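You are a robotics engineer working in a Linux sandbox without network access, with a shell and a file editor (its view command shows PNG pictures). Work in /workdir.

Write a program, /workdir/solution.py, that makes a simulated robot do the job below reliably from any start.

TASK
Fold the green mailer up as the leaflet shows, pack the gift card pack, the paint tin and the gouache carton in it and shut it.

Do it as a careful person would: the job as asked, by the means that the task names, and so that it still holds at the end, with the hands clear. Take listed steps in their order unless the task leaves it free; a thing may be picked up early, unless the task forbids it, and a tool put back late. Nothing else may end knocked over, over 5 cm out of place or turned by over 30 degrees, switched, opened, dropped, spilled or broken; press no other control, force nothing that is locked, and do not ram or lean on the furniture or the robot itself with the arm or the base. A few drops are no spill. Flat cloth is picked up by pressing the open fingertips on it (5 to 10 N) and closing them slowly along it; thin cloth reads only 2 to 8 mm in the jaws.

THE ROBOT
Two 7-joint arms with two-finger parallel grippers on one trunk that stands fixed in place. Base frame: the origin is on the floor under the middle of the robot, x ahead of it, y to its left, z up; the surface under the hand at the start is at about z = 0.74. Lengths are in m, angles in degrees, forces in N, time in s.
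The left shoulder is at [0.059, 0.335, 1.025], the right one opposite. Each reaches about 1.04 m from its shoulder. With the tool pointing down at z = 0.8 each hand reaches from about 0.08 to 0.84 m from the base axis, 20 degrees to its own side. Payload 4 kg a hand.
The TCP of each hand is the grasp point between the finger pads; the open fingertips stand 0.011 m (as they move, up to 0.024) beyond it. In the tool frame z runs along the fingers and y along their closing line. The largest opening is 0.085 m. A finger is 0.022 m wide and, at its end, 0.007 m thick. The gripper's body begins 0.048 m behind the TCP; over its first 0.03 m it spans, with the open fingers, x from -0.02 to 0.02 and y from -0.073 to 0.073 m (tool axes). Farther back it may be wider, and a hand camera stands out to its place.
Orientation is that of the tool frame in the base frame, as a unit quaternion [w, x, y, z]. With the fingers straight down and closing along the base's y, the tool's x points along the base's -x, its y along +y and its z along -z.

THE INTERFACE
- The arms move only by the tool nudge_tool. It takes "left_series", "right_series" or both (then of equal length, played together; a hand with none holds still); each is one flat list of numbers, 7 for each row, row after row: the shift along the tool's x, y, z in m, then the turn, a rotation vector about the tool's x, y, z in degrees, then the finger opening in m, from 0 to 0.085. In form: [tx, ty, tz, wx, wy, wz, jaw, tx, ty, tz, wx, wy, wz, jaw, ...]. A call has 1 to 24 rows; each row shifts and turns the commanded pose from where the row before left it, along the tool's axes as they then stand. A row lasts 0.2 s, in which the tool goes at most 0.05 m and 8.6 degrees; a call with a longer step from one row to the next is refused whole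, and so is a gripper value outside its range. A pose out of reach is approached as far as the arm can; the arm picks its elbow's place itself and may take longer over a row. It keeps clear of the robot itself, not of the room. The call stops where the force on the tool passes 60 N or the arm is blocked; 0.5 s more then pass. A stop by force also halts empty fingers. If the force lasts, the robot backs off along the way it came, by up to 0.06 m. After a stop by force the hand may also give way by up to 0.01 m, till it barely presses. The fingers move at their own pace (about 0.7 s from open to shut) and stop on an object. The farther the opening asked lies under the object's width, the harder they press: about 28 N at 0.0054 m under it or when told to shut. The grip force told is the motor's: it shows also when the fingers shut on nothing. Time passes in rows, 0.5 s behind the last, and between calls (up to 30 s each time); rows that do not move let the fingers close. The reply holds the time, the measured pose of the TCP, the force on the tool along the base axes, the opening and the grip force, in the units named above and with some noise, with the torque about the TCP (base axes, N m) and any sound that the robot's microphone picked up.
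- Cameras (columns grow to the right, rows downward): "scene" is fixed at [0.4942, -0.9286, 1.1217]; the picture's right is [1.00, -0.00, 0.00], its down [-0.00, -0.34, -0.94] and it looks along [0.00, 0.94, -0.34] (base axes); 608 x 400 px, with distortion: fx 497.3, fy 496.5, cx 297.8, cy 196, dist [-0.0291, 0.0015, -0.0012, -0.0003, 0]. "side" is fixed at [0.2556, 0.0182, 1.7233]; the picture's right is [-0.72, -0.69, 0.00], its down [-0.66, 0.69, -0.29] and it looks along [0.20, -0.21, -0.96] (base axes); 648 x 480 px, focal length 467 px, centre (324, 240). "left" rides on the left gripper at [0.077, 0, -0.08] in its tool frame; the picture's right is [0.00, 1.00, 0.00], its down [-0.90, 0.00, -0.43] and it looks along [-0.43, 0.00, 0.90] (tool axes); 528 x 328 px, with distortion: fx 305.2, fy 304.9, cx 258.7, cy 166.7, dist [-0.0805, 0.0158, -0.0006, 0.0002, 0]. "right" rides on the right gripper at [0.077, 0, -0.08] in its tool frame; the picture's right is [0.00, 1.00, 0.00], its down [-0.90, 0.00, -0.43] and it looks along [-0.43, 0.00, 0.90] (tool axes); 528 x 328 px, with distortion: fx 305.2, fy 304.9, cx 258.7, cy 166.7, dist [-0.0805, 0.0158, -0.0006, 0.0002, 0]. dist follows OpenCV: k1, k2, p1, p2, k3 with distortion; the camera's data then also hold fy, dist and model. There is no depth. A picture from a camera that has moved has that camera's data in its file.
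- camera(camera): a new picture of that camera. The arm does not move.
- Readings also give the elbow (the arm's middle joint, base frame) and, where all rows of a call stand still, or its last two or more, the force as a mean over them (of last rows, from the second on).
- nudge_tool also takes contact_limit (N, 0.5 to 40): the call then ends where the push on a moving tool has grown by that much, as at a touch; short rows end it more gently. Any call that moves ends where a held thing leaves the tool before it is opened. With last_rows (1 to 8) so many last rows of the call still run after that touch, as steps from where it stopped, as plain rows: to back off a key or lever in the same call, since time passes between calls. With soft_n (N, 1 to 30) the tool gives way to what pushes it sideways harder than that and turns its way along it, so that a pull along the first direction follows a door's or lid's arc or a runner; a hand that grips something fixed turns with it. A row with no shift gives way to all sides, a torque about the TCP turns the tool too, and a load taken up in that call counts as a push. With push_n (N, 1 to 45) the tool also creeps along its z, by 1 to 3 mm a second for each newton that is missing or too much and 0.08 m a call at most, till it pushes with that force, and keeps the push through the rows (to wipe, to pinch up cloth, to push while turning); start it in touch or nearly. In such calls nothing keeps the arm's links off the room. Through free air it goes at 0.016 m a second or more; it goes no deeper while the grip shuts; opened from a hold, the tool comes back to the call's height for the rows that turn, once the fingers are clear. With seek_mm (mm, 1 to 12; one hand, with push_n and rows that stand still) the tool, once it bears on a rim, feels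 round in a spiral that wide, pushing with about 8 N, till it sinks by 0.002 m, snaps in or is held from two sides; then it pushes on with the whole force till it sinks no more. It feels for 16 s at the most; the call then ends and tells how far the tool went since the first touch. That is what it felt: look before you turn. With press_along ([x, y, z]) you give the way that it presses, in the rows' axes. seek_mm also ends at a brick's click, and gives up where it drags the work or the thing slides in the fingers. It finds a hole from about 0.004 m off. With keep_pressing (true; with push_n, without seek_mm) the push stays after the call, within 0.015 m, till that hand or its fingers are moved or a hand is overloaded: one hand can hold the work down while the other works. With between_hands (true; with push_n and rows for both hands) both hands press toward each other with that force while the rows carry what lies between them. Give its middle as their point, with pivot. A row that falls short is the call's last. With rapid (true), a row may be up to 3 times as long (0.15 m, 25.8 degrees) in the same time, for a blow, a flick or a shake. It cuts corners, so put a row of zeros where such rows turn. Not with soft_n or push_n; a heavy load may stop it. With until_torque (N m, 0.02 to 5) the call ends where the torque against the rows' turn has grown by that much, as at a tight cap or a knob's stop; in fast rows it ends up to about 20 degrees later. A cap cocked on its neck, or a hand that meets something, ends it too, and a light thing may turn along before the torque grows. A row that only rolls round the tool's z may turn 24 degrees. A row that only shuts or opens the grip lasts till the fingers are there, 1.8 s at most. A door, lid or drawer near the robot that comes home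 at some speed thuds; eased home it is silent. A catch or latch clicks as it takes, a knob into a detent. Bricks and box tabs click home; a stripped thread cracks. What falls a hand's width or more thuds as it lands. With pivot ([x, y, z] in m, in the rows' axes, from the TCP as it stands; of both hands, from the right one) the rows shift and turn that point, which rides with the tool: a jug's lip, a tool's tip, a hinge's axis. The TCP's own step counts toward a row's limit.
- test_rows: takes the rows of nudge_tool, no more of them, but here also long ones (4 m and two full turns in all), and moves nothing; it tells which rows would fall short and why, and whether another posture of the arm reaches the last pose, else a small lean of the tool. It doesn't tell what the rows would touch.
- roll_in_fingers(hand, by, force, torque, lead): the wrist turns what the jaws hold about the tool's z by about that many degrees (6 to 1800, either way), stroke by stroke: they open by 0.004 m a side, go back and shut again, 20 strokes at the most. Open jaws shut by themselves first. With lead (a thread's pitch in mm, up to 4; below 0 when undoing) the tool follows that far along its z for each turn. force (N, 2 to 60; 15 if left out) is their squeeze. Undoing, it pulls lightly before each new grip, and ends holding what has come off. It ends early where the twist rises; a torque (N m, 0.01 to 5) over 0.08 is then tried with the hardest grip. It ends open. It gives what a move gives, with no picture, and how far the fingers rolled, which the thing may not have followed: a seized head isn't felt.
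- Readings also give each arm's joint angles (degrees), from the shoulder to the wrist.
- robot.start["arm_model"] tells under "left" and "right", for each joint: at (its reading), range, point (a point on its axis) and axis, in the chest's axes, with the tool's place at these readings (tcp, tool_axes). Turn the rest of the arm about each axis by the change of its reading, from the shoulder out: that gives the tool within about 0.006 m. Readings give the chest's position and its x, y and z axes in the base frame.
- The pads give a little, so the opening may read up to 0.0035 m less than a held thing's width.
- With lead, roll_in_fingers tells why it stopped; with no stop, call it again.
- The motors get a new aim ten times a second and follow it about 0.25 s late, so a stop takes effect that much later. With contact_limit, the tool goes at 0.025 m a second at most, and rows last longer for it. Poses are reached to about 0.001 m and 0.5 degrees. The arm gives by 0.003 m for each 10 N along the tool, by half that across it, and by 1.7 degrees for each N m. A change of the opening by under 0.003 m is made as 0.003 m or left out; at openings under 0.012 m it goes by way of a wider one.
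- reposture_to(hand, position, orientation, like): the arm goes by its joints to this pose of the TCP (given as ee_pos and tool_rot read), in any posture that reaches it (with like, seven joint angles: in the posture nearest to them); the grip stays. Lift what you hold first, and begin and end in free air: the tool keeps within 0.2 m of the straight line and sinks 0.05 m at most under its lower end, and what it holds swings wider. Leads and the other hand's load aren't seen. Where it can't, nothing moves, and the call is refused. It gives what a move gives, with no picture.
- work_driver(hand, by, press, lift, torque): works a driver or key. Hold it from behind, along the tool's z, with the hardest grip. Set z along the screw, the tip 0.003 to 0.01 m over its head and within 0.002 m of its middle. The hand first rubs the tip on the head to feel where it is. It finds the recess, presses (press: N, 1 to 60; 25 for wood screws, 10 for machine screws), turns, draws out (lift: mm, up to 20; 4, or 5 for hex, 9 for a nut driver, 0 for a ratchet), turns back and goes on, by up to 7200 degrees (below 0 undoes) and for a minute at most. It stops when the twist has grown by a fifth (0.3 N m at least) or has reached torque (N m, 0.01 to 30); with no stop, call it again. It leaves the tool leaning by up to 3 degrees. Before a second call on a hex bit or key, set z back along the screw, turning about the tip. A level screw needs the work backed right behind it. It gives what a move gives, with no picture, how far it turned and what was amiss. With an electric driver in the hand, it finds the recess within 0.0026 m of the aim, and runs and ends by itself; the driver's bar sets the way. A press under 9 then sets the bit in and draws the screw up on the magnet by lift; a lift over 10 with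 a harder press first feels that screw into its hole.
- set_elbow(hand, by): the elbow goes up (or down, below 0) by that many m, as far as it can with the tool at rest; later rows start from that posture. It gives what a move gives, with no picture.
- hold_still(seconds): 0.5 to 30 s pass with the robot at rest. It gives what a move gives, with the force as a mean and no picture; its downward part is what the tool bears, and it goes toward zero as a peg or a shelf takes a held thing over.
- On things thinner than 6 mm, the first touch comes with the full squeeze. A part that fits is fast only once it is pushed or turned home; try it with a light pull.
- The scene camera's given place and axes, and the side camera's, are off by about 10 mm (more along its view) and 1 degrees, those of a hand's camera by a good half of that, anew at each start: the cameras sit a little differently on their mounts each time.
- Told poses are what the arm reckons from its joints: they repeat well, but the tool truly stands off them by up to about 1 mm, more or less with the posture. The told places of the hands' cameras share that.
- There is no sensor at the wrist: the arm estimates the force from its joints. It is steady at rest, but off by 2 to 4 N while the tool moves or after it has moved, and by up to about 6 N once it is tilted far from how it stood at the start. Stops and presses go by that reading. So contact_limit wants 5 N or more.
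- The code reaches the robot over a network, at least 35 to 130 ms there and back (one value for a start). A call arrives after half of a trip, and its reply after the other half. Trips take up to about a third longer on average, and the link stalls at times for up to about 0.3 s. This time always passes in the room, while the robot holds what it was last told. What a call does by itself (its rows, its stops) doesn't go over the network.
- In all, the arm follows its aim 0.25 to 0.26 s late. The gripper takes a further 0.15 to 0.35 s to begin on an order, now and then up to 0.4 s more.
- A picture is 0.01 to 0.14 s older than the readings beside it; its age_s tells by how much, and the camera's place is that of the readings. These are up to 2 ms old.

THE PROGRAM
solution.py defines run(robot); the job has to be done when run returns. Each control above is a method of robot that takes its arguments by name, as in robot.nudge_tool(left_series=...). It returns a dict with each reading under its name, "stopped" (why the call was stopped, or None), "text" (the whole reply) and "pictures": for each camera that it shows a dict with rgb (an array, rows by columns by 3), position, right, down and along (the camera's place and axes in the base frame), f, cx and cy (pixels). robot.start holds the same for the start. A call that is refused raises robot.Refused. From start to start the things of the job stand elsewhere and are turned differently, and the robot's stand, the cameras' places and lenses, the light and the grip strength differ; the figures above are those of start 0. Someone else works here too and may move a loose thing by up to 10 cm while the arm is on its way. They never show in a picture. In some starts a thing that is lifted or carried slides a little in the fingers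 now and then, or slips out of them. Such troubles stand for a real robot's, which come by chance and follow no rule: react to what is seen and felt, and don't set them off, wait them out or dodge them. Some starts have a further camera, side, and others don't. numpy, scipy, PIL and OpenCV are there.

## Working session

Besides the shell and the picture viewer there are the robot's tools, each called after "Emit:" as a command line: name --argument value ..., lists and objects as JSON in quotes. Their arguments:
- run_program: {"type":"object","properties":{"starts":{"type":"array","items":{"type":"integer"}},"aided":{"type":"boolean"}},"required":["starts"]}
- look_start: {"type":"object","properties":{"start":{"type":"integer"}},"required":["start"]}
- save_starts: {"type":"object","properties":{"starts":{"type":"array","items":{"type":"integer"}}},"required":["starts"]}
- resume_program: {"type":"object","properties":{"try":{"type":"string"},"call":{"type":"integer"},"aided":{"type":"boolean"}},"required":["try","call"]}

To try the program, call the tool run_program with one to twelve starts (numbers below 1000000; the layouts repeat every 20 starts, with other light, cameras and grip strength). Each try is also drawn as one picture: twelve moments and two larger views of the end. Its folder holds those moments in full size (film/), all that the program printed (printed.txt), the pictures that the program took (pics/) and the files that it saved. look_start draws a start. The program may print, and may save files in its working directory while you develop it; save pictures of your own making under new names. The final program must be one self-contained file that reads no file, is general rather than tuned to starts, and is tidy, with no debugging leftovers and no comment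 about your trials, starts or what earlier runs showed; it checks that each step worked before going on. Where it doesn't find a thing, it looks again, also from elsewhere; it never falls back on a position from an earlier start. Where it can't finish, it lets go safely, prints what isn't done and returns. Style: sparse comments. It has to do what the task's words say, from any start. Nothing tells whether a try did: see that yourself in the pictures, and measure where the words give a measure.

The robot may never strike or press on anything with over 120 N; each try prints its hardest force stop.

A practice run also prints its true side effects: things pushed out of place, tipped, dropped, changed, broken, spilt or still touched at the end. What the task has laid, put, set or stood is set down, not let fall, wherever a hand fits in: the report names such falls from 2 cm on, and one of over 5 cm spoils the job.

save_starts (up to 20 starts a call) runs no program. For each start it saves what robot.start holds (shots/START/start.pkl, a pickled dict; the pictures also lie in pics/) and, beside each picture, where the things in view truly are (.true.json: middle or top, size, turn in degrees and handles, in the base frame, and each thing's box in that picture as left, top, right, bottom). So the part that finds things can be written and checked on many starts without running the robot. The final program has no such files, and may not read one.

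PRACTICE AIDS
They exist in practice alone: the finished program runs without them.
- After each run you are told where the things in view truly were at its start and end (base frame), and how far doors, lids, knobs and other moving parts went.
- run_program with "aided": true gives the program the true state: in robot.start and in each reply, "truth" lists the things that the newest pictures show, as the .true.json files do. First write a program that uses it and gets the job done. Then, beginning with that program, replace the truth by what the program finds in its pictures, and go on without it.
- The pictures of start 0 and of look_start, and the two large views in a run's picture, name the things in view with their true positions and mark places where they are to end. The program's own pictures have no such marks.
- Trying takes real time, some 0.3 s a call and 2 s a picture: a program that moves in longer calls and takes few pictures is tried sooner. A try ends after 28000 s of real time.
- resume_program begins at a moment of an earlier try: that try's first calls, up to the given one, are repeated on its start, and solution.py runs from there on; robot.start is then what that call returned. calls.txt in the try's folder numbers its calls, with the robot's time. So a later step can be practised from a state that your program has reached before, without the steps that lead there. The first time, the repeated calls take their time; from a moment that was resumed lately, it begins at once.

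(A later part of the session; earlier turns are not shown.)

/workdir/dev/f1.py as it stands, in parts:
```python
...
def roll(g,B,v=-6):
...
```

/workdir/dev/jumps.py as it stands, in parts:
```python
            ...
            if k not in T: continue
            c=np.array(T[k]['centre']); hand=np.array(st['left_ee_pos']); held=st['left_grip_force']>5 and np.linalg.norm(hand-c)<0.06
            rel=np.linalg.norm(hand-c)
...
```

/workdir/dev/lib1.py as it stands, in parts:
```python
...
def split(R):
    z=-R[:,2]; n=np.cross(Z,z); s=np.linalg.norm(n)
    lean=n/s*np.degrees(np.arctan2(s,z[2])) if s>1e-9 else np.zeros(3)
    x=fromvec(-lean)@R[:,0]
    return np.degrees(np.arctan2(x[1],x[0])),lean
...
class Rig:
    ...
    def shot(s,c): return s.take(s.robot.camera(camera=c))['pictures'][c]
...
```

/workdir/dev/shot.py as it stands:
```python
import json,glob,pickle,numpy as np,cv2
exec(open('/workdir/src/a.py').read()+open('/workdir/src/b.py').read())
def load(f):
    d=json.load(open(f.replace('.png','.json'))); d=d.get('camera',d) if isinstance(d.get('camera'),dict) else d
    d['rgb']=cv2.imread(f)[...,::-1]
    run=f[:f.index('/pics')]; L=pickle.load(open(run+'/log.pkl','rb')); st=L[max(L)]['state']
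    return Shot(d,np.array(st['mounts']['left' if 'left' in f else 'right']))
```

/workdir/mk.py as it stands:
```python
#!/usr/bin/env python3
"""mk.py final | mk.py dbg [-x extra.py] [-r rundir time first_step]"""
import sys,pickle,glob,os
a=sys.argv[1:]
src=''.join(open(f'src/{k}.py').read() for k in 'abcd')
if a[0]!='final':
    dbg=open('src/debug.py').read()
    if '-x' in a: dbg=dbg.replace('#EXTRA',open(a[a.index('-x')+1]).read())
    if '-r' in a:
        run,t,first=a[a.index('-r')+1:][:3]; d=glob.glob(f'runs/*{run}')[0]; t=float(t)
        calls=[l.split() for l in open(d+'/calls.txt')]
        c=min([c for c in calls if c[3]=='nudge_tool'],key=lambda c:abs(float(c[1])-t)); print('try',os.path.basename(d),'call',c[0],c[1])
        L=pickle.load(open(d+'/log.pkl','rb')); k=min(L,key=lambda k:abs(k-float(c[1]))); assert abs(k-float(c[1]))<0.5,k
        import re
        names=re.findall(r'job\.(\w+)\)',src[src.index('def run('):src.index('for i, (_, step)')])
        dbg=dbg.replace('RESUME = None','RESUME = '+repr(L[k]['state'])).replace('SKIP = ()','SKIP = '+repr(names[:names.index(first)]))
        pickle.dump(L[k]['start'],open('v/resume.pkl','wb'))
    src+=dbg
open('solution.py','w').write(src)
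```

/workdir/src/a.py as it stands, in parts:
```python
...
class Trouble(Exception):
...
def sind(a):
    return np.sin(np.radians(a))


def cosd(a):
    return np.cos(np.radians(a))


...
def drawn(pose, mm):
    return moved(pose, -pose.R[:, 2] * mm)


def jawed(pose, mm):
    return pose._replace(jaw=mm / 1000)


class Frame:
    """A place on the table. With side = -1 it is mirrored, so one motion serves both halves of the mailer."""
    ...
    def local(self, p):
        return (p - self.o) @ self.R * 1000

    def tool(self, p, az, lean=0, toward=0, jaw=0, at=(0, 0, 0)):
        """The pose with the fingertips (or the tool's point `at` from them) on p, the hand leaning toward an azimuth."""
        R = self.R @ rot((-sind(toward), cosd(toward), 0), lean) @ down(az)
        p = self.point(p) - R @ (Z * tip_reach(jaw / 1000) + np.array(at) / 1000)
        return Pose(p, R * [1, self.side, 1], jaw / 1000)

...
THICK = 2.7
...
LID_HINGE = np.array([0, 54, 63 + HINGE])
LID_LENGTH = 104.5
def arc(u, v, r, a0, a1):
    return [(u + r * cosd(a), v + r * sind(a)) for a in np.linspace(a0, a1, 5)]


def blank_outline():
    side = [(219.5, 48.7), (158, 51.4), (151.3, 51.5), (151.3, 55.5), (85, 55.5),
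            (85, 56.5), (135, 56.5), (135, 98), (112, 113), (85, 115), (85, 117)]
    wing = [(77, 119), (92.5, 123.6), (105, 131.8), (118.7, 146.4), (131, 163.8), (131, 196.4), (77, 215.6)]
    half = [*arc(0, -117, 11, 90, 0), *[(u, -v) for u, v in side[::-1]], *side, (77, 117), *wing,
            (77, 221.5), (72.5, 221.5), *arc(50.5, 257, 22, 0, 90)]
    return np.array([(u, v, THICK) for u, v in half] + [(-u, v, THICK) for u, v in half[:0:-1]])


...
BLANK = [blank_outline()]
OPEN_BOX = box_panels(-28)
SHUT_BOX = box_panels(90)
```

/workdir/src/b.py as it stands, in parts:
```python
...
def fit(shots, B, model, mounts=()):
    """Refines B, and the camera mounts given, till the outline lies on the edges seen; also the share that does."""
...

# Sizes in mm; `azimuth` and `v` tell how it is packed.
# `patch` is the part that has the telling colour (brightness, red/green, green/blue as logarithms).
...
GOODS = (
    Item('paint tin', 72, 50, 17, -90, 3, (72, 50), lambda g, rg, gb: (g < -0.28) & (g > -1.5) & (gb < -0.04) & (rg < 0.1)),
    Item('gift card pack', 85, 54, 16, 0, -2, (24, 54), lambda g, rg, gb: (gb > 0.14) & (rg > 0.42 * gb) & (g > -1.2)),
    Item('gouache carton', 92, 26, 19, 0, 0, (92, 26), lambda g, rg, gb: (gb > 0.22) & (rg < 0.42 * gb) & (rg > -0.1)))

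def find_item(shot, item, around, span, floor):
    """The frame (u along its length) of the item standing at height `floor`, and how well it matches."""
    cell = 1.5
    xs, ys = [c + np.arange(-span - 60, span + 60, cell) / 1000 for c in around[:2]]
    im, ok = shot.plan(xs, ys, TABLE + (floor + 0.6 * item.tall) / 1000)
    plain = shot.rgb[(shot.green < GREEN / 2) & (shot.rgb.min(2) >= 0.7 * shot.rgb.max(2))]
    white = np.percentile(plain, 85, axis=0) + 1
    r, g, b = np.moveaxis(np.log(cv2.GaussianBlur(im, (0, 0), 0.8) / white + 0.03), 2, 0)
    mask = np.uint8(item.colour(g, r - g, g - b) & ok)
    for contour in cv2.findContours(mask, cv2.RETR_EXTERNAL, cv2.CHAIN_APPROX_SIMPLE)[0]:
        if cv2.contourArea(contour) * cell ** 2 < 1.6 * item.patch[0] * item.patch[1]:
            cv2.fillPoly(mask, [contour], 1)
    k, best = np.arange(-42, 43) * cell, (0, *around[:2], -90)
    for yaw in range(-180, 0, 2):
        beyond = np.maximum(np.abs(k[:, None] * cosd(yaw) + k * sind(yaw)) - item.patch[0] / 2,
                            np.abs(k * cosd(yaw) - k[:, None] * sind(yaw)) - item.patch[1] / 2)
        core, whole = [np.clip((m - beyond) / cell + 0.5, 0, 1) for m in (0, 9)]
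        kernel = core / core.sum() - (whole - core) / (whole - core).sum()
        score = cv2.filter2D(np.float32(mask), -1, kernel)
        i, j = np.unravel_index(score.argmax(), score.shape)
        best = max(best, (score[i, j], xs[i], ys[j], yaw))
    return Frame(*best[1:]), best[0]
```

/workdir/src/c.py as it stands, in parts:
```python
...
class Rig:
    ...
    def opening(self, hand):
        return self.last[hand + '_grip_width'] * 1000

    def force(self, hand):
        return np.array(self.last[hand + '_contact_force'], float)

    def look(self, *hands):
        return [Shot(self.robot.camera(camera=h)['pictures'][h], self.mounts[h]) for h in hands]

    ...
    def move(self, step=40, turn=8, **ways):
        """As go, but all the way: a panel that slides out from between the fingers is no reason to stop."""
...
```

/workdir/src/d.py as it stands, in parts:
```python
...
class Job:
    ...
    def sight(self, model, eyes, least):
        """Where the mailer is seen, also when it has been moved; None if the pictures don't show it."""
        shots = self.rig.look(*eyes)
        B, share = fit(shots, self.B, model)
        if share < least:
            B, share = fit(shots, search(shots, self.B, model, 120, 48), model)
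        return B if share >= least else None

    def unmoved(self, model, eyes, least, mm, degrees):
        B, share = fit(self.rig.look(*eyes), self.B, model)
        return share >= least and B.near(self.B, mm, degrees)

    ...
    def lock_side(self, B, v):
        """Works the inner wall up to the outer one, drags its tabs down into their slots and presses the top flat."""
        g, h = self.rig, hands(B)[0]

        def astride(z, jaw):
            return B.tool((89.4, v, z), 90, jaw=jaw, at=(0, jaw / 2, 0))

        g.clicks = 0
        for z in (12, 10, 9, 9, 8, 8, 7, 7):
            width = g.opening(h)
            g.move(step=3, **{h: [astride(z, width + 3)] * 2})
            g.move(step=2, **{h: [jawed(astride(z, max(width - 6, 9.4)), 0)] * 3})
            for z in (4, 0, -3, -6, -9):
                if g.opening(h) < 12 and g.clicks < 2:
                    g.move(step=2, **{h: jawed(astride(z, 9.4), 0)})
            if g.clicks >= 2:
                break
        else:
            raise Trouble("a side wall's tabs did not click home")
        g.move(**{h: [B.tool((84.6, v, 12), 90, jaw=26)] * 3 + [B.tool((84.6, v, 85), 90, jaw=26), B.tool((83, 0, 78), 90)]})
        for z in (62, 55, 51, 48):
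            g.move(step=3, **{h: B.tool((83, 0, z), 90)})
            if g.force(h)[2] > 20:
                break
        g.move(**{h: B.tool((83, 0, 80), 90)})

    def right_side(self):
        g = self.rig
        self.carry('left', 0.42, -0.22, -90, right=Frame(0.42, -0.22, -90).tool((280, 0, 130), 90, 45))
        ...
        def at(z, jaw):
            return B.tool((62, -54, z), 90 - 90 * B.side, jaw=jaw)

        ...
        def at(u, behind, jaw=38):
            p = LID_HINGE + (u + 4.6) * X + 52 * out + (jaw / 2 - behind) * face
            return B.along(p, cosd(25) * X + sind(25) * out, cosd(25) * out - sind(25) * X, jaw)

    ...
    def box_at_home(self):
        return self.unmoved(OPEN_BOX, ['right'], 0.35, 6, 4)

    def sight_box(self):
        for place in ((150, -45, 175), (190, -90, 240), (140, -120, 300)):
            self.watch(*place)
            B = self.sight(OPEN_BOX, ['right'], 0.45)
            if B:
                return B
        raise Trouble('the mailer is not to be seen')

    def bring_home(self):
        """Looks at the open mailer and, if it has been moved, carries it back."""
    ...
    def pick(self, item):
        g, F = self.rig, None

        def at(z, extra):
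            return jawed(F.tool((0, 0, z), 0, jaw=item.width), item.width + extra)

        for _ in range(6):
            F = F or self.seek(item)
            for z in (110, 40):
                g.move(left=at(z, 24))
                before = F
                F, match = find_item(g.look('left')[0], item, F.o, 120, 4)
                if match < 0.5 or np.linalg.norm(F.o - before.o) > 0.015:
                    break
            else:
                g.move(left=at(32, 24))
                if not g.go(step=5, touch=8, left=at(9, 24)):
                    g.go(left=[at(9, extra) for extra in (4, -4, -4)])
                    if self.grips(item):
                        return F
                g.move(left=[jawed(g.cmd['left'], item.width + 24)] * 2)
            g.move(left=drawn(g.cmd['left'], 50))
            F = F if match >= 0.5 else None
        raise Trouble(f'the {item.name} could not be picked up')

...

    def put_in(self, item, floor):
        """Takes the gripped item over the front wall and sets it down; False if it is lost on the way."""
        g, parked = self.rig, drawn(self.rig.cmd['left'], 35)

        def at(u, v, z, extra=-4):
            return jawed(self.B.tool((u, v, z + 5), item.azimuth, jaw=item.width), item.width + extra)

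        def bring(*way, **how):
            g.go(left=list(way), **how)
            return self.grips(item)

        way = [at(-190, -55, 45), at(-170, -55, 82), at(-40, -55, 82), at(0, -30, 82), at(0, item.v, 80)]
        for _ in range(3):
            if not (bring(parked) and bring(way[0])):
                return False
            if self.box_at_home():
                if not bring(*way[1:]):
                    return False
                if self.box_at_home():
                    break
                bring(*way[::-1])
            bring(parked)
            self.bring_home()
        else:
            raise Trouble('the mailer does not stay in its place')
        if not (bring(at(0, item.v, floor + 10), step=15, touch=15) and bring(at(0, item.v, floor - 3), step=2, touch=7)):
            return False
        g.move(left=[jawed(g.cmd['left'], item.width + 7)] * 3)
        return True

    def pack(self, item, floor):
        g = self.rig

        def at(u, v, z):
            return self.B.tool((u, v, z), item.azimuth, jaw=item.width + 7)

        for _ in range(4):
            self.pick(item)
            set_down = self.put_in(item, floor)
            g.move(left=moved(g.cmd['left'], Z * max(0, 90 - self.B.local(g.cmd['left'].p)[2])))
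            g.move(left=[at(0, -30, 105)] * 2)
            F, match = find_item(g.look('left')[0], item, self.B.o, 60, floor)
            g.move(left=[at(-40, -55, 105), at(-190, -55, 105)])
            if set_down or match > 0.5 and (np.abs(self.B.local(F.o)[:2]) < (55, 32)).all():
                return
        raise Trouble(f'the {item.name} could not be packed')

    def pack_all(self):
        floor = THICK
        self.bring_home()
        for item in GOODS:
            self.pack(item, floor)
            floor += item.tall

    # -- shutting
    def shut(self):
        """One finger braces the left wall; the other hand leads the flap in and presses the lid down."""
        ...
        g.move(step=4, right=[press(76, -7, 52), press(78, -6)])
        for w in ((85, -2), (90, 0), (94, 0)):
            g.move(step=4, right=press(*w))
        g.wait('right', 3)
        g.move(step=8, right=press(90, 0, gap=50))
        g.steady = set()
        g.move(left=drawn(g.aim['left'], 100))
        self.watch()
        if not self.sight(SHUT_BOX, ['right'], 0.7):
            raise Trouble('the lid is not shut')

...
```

View /workdir/v/m.png

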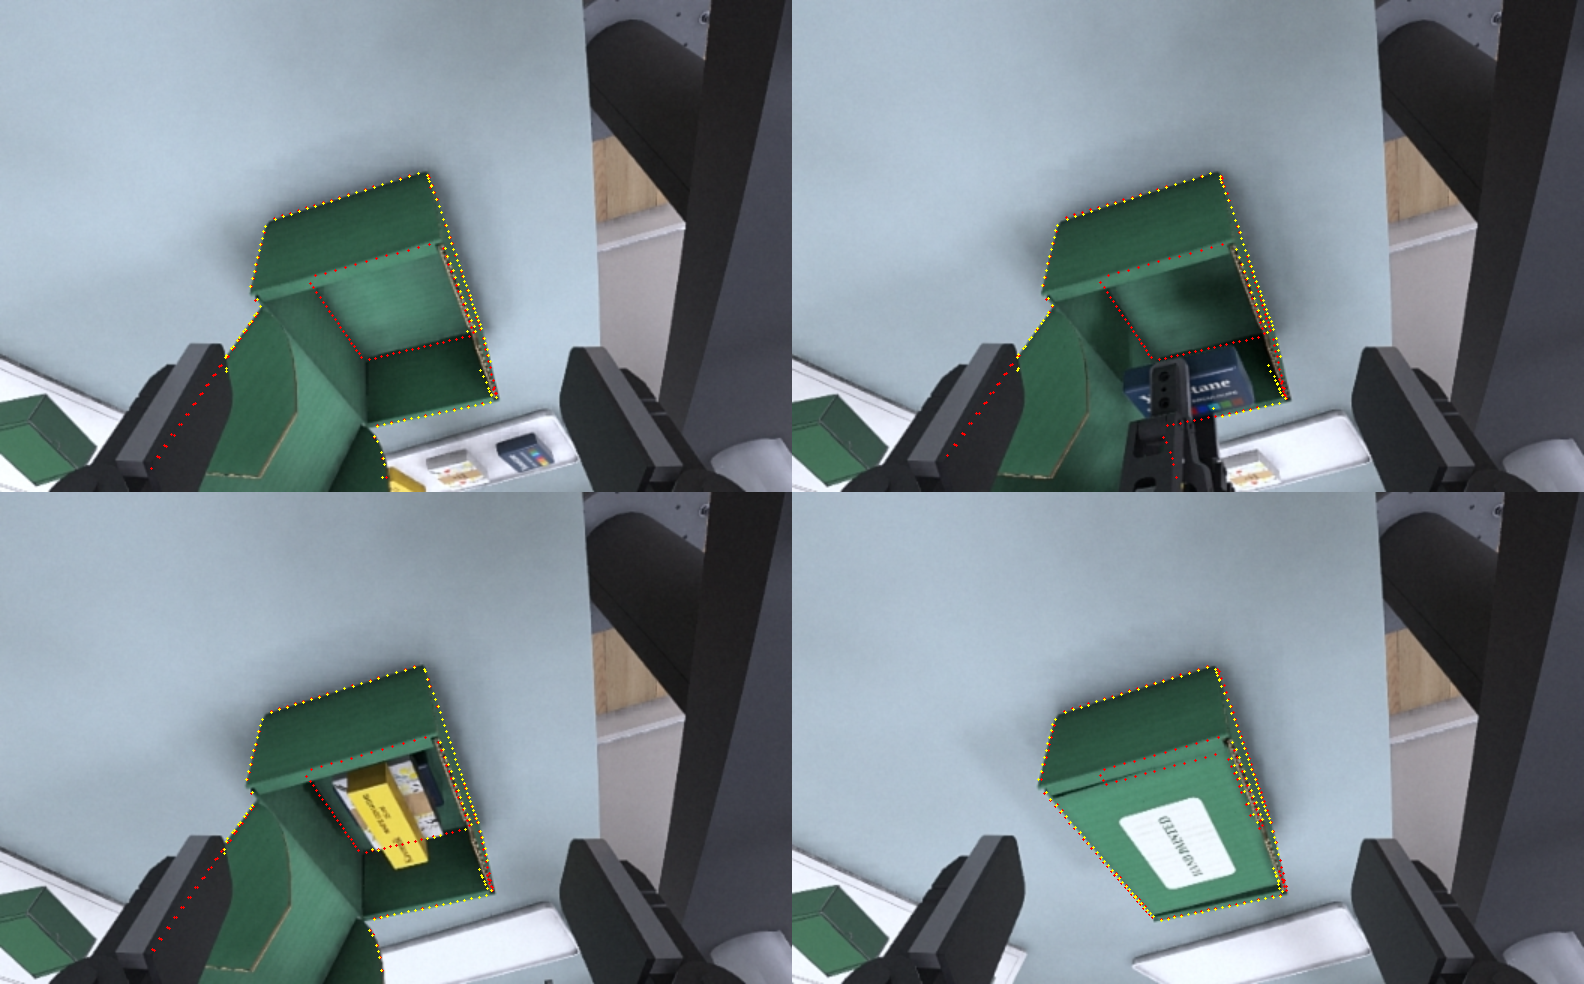

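```bash
cd /workdir && cp -r src src_054 && python3 - <<'E'
import re
a=open('src/a.py').read()
old=a[a.index('def blank_outline'):a.index('BLANK = ')]
new='''WING = [(0, 2), (15.5, 6.6), (28, 14.8), (41.7, 29.4), (54, 46.8), (54, 79.4), (0, 98.6)]
FLAP = [(72.5, 0), *arc(50.5, 35.5, 22, 0, 90)]


def blank_outline():
    side = [(219.5, 48.7), (158, 51.4), (151.3, 51.5), (151.3, 55.5), (85, 55.5),
            (85, 56.5), (135, 56.5), (135, 98), (112, 113), (85, 115), (85, 117)]
    half = [*arc(0, -117, 11, 90, 0), *[(u, -v) for u, v in side[::-1]], *side, (77, 117),
            *[(77 + u, 117 + v) for u, v in WING], (77, 221.5), *[(u, 221.5 + v) for u, v in FLAP]]
    return np.array([(u, v, THICK) for u, v in half] + [(-u, v, THICK) for u, v in half[:0:-1]])


def lid_way(angle):
    """From the lid's hinge toward its far edge; 0 is upright, 90 shut."""
    return np.array([0, -sind(angle), cosd(angle)])


def box_panels(lid, flap):
    base = np.array([(89.3, 55.3, 0), (-89.3, 55.3, 0), (-89.3, -55.3, 0), (89.3, -55.3, 0)])
    walls = [[a, b, b + 65.3 * Z, a + 65.3 * Z] for a, b in zip(base, np.roll(base, 1, 0))]
    out, face = lid_way(lid), lid_way(lid + 90)
    top = [LID_HINGE + u * X + s * out for u, s in ((77, 0), (77, LID_LENGTH), (-77, LID_LENGTH), (-77, 0))]
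    wings = [[LID_HINGE + side * (77 + d * cosd(98)) * X + s * out + d * face for d, s in WING] for side in (1, -1)]
    tuck = [LID_HINGE + LID_LENGTH * out + side * u * X + s * lid_way(lid + flap) for side in (1, -1) for u, s in FLAP[::side]]
    return [np.array(panel, float) for panel in (base, *walls, top, *wings, tuck)]


'''
a=a.replace(old,new).replace('box_panels(-28)','box_panels(-29, 46)').replace('box_panels(90)','box_panels(90, 90)')
open('src/a.py','w').write(a)
E
cat > dev/ob.py <<'E'
exec(open('/workdir/dev/shot.py').read())
import re
def truth_at(run):
    L=pickle.load(open(run+'/log.pkl','rb')); return L
for s0 in (20,21,22,24,25,26,27):
    run=f'runs/054_start{s0}'; L=truth_at(run)
    cams=[l.split() for l in open(run+'/calls.txt') if 'camera' in l]
    pics=sorted(f for f in glob.glob(run+'/pics/*.png') if not '/000' in f)
    out=[];o2=[]
    for c,f in zip(cams,pics):
        t=float(c[1]); k=max(k for k in L if k<=t+0.05) if t>20 else None
        if t<380: continue
        T={x['name']:x for x in L[k]['start']['truth']}
        if 'right' in f:
            m=T['green mailer']; B=Frame(*m['centre'][:2],m['yaw']); s=load(f)
            r=[fit([s],Frame(0.42,-0.21,-90),M) for M in (OPEN_BOX,SHUT_BOX)]
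            F,q=r[f==pics[-1]]
            out.append(f"{r[0][1]:.2f}/{r[1][1]:.2f} {np.round(F.local(B.o)[:2],1)} {B.yaw-F.yaw:.1f}")
    print(s0,'; '.join(out))
E
python3 dev/ob.py
```

```text
20 0.82/0.74 [ 1.8 -1.1] -0.3; 0.81/0.71 [ 1.8 -1.1] -0.3; 0.73/0.62 [ 2.4 -1.4] -0.1; 0.82/0.73 [ 2.  -1.2] -0.3; 0.75/0.61 [ 2.4 -1.5] -0.2; 0.83/0.74 [ 2.  -0.7] -0.0; 0.72/0.69 [ 2.4 -0.9] 0.2; 0.83/0.77 [ 2.1 -0.7] -0.0; 0.69/0.90 [ 1.2 -0.5] -0.3
21 0.85/0.76 [ 2.5 -0.7] -0.0; 0.83/0.75 [ 2.4 -0.6] 0.0; 0.75/0.69 [ 3.1 -1.1] 0.0; 0.84/0.74 [ 2.4 -0.7] -0.1; 0.76/0.67 [ 3. -1.] -0.1; 0.79/0.77 [ 2.7 -0.5] 0.1; 0.73/0.69 [ 3.3 -0.9] 0.1; 0.78/0.77 [ 2.8 -0.6] 0.1; 0.73/0.92 [ 2.5 -0.5] -0.3
22 0.84/0.77 [ 1.7 -0.7] -0.2; 0.84/0.76 [ 1.6 -0.8] -0.2; 0.77/0.68 [ 1.9 -1. ] -0.2; 0.84/0.76 [ 1.5 -0.7] -0.2; 0.77/0.66 [ 2.4 -1.3] -0.2; 0.83/0.78 [ 1.6 -0.9] -0.0; 0.76/0.70 [ 2.  -1.2] -0.1; 0.81/0.76 [ 1.6 -1. ] -0.0; 0.70/0.91 [1.8 0.9] -0.3
24 0.86/0.77 [ 2.5 -1.4] 0.1; 0.85/0.75 [ 2.4 -1.3] 0.0; 0.76/0.70 [ 3.3 -1.9] 0.1; 0.86/0.76 [ 2.5 -1.3] 0.1; 0.79/0.71 [ 3.6 -2.1] 0.2; 0.83/0.75 [ 1.8 -0.5] 0.5; 0.77/0.72 [ 2.5 -1. ] 0.7; 0.83/0.74 [ 1.7 -0.6] 0.5; 0.74/0.93 [ 2.4 -0.8] -0.0
25 0.83/0.71 [ 2.2 -0.6] 0.3; 0.84/0.72 [ 2.  -0.4] 0.2; 0.73/0.68 [ 2.6 -0.8] 0.4; 0.83/0.67 [ 2.2 -0.5] 0.2; 0.76/0.67 [ 2.9 -1. ] 0.3; 0.83/0.72 [ 2.1 -0.4] 0.3; 0.75/0.68 [ 2.5 -0.7] 0.4; 0.84/0.72 [ 2.1 -0.4] 0.2; 0.70/0.91 [ 2.5 -0.5] -0.5
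26 0.82/0.71 [ 1.8 -1. ] -0.4; 0.82/0.70 [ 1.9 -1.1] -0.4; 0.75/0.60 [ 2.  -1.2] -0.2; 0.82/0.71 [ 1.9 -1.1] -0.4; 0.76/0.59 [ 2.6 -1.5] -0.3; 0.83/0.68 [ 1.8 -1. ] -0.0; 0.72/0.65 [ 2.2 -1.3] 0.2; 0.83/0.68 [ 1.9 -1. ] 0.0; 0.69/0.89 [1.8 0.1] -0.2
27 0.85/0.79 [ 0.7 -1.1] -0.1; 0.85/0.78 [ 0.6 -1. ] -0.0; 0.78/0.71 [ 0.9 -1.1] -0.2; 0.86/0.76 [ 0.5 -1. ] -0.1; 0.78/0.69 [ 1.4 -1.5] 0.1; 0.85/0.75 [ 0.6 -1.1] -0.0; 0.78/0.72 [ 0.9 -1.2] -0.1; 0.84/0.77 [ 0.5 -1. ] 0.0; 0.73/0.94 [ 0.6 -0.4] -0.5
```

```bash
cd /workdir && cat > dev/it.py <<'E'
exec(open('/workdir/dev/shot.py').read())
src=open('/workdir/src/b.py').read(); src=src[src.index('def find_item'):]
res={}
for h in (0.6,0.8,1.0):
    exec(src.replace('0.6 * item.tall',f'{h} * item.tall'))
    for s0 in (20,21,22,24,25,26,27):
        run=f'runs/054_start{s0}'; L=pickle.load(open(run+'/log.pkl','rb'))
        cams=[l.split() for l in open(run+'/calls.txt') if 'camera' in l]
        pics=sorted(f for f in glob.glob(run+'/pics/*.png') if not '/000' in f)
        for c,f in zip(cams,pics):
            t=float(c[1])
            if t<380 or 'right' in f: continue
            k=max(k for k in L if k<=t+0.05); st=L[k]['start']; T={x['name']:x for x in st['truth']}
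            p=np.array(st['left_ee_pos'])
            if not 0.85<p[2]<0.9 or p[1]<0: continue
            it=min(GOODS,key=lambda it:np.linalg.norm(np.array(T[it.name]['centre'])-p))
            F,q=find_item(load(f),it,p,40,4)
            res.setdefault((h,it.name),[]).append([*F.local(np.array(T[it.name]['centre']))[:2],q])
for k,v in res.items(): print(k,np.round(np.array(v).T,1).tolist()[0],np.round(np.array(v).T,1).tolist()[1],np.round(np.mean(v,0)[2],2))
E
python3 dev/it.py
```

```text
(0.6, 'paint tin') [1.1, 3.2, 2.5, -0.8, 1.3, 1.9, -0.6] [0.7, 1.5, 0.7, -0.0, -0.9, 0.6, 1.8] 0.83
(0.6, 'gift card pack') [2.0, 4.0, 2.7, 0.8, 1.8, 2.5, -1.1] [1.0, 1.1, 0.5, -1.2, -0.8, -0.1, 0.7] 0.92
(0.6, 'gouache carton') [1.6, 4.1, 2.4, 1.1, 2.4, 2.9, -2.0] [1.8, 0.5, 0.6, -0.7, -0.9, -0.1, 0.7] 0.83
(0.8, 'paint tin') [-0.4, 1.4, 1.0, -0.8, -0.1, 0.5, -2.4] [1.0, 0.3, 0.8, -0.1, -0.6, 0.1, 0.6] 0.88
(0.8, 'gift card pack') [0.5, 2.2, 1.2, -0.7, 0.3, 1.1, -1.1] [1.2, -0.1, 0.4, -1.2, -0.6, -0.6, 0.6] 0.93
(0.8, 'gouache carton') [1.6, 4.1, 2.4, -0.4, 0.9, 1.5, -3.5] [1.8, 0.5, 0.6, -0.7, -0.6, -0.6, 1.0] 0.87
(1.0, 'paint tin') [-0.4, -0.0, -0.5, -2.3, -1.6, -1.0, -3.9] [1.0, 0.7, 0.8, -0.0, -0.2, -0.3, 0.9] 0.92
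(1.0, 'gift card pack') [-1.0, 2.2, -0.3, -2.2, -1.2, 0.6, -2.6] [1.5, -0.1, 0.3, -1.3, -0.3, 0.8, 0.8] 0.92
(1.0, 'gouache carton') [0.1, 0.8, -0.6, -1.9, -2.4, -1.9, -3.5] [2.1, -0.2, 0.7, -0.6, -1.4, -0.1, 1.0] 0.91
```

```bash
cd /workdir && python3 - <<'E'
b=open('src/b.py').read()
old=b[b.index('# Sizes in mm'):b.index('def find_item')]
new='''# Sizes in mm. `patch` is the part that has the telling colour (brightness, red/green, green/blue as logarithms).
# `seat` is where its underside belongs in the mailer, and `azimuth` the way its length runs there.
Item = namedtuple('Item', 'name length width tall seat azimuth patch colour')
GOODS = (
    Item('gouache carton', 92, 26, 19, (-29, 2, THICK), -90, (92, 26),
         lambda g, rg, gb: (gb > 0.22) & (rg < 0.42 * gb) & (rg > -0.1)),
    Item('paint tin', 72, 50, 17, (20, 2, THICK), -90, (72, 50),
         lambda g, rg, gb: (g < -0.28) & (g > -1.5) & (gb < -0.04) & (rg < 0.1)),
    Item('gift card pack', 85, 54, 16, (-3, -1, THICK + 19), 0, (24, 54),
         lambda g, rg, gb: (gb > 0.14) & (rg > 0.42 * gb) & (g > -1.2)))


'''
b=b.replace(old,new).replace('0.6 * item.tall','0.9 * item.tall')
open('src/b.py','w').write(b)

d=open('src/d.py').read()
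def rep(o,n):
    global d
    assert d.count(o)==1,(d.count(o),o); d=d.replace(o,n)
rep('''            for z in (4, 0, -3, -6, -9):
                if g.opening(h) < 12 and g.clicks < 2:
                    g.move(step=2, **{h: jawed(astride(z, 9.4), 0)})
            if g.clicks >= 2:
                break
        else:
            raise Trouble("a side wall's tabs did not click home")
''','''            if g.opening(h) < 12:
                for z in (4, 0, -3, -6, -9):
                    if g.clicks < 2 and g.force(h)[2] < 38:
                        g.move(step=2, **{h: jawed(astride(z, 9.4), 0)})
                g.move(step=6, **{h: jawed(astride(5, 9.4), 0)})
            if g.clicks >= 2:
                break
''')
rep('''        g.move(**{h: B.tool((83, 0, 80), 90)})
''','''        g.move(**{h: B.tool((83, 0, 80), 90)})
        if g.clicks < 2:
            raise Trouble("a side wall's tabs did not click home")
''')
rep("self.unmoved(OPEN_BOX, ['right'], 0.35, 6, 4)","self.unmoved(OPEN_BOX, ['right'], 0.55, 6, 3)")
rep("B = self.sight(OPEN_BOX, ['right'], 0.45)","B = self.sight(OPEN_BOX, ['right'], 0.65)")
rep("self.sight(SHUT_BOX, ['right'], 0.7)","self.sight(SHUT_BOX, ['right'], 0.83)")
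rep('''            for z in (110, 40):
                g.move(left=at(z, 24))
                before = F
                F, match = find_item(g.look('left')[0], item, F.o, 120, 4)
                if match < 0.5 or np.linalg.norm(F.o - before.o) > 0.015:
                    break
            else:
''','''            for z in (110, 40):
                g.move(left=at(z, 24))
                seen, match = find_item(g.look('left')[0], item, F.o, 120, 4)
                still = match > 0.5 and np.linalg.norm(seen.o - F.o) < 0.012
                if z > 100 or not still:
                    F = seen
                if not still:
                    break
            else:
''')
rep("def put_in(self, item, floor):","def put_in(self, item):")
rep('''        g, parked = self.rig, drawn(self.rig.cmd['left'], 35)
''','''        g, parked, (u, v, floor) = self.rig, drawn(self.rig.cmd['left'], 35), item.seat
''')
rep("at(-40, -55, 82), at(0, -30, 82), at(0, item.v, 80)]","at(-40, -55, 82), at(u, -30, 82), at(u, v, 80)]")
rep("bring(at(0, item.v, floor + 10), step=15, touch=15) and bring(at(0, item.v, floor - 3), step=2, touch=7)","bring(at(u, v, floor + 18), step=15, touch=15) and bring(at(u, v, floor - 3), step=3, touch=7)")
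rep("def pack(self, item, floor):","def pack(self, item):")
rep("self.put_in(item, floor)","self.put_in(item)")
rep("g.move(left=[at(0, -30, 105)] * 2)","g.move(left=[at(item.seat[0], -30, 105)] * 2)")
rep("self.B.o, 60, floor)","self.B.o, 60, item.seat[2])")
rep('''        floor = THICK
        self.bring_home()
        for item in GOODS:
            self.pack(item, floor)
            floor += item.tall
''','''        self.bring_home()
        for item in GOODS:
            self.pack(item)
''')
open('src/d.py','w').write(d)
E
grep -E "lid_parts|let_go" runs/054_start27/trace.txt | tail -3 | cut -c1-80; grep -E "roll_side:707" runs/054_start28/trace.txt | tail -1 | cut -c1-80; grep -E "right_side|left_side|carry" runs/054_start28/trace.txt | tail -3 | cut -c1-80; ./mk.py dbg && python3 dev/dry2.py 0 | tail -5
```

```text
[159] t=312.2 lid_parts:826 | l [-201 -20 149] w=0.0 | box -2,0,0 rlw=97
[187] t=387.0 let_go:617 | r [61 -55 38] w=24.0 | box -2,-1,0 llw=98 rlw=97
[188] t=388.1 let_go:618 | r [61 -55 107] w=24.0 | box -2,-1,0 llw=98 l=-30 rlw=
[125] t=243.1 roll_side:707 | l [-74 -7 19] w=31.8 | r w=9.6 | box 1,-1,0 liw=54
[99] t=187.9 right_side:743 | l w=3.0 | r [85 0 34] w=30.0 | box -1,0,0 
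[100] t=189.7 right_side:744 | l w=3.0 | r [85 0 34] w=9.6 | box 0,0,0 
[103] t=194.5 carry:623 | r [211 -29 35] w=9.6 | box 127,-30,0 l=-30
The mailer is folded, packed and shut.== layout 0 0.265
DRY 1 survey 517 g.move(**{h: [upright(x, y, z, az)] * 3 for h, (x, y, az) in {'right q7': 169.06}
DRY 63 lock_side 729 g.move(step=3, **{h: [astride(z, width + 3)] * 2}) {'hands 19-13': 0.011}
DRY 115 swing_panel 788 g.move(**{hand: [moved(drawn(fork(0, 70), 100), Z * 25), dra {'right q6': 110.445}
230 calls 441 s
```

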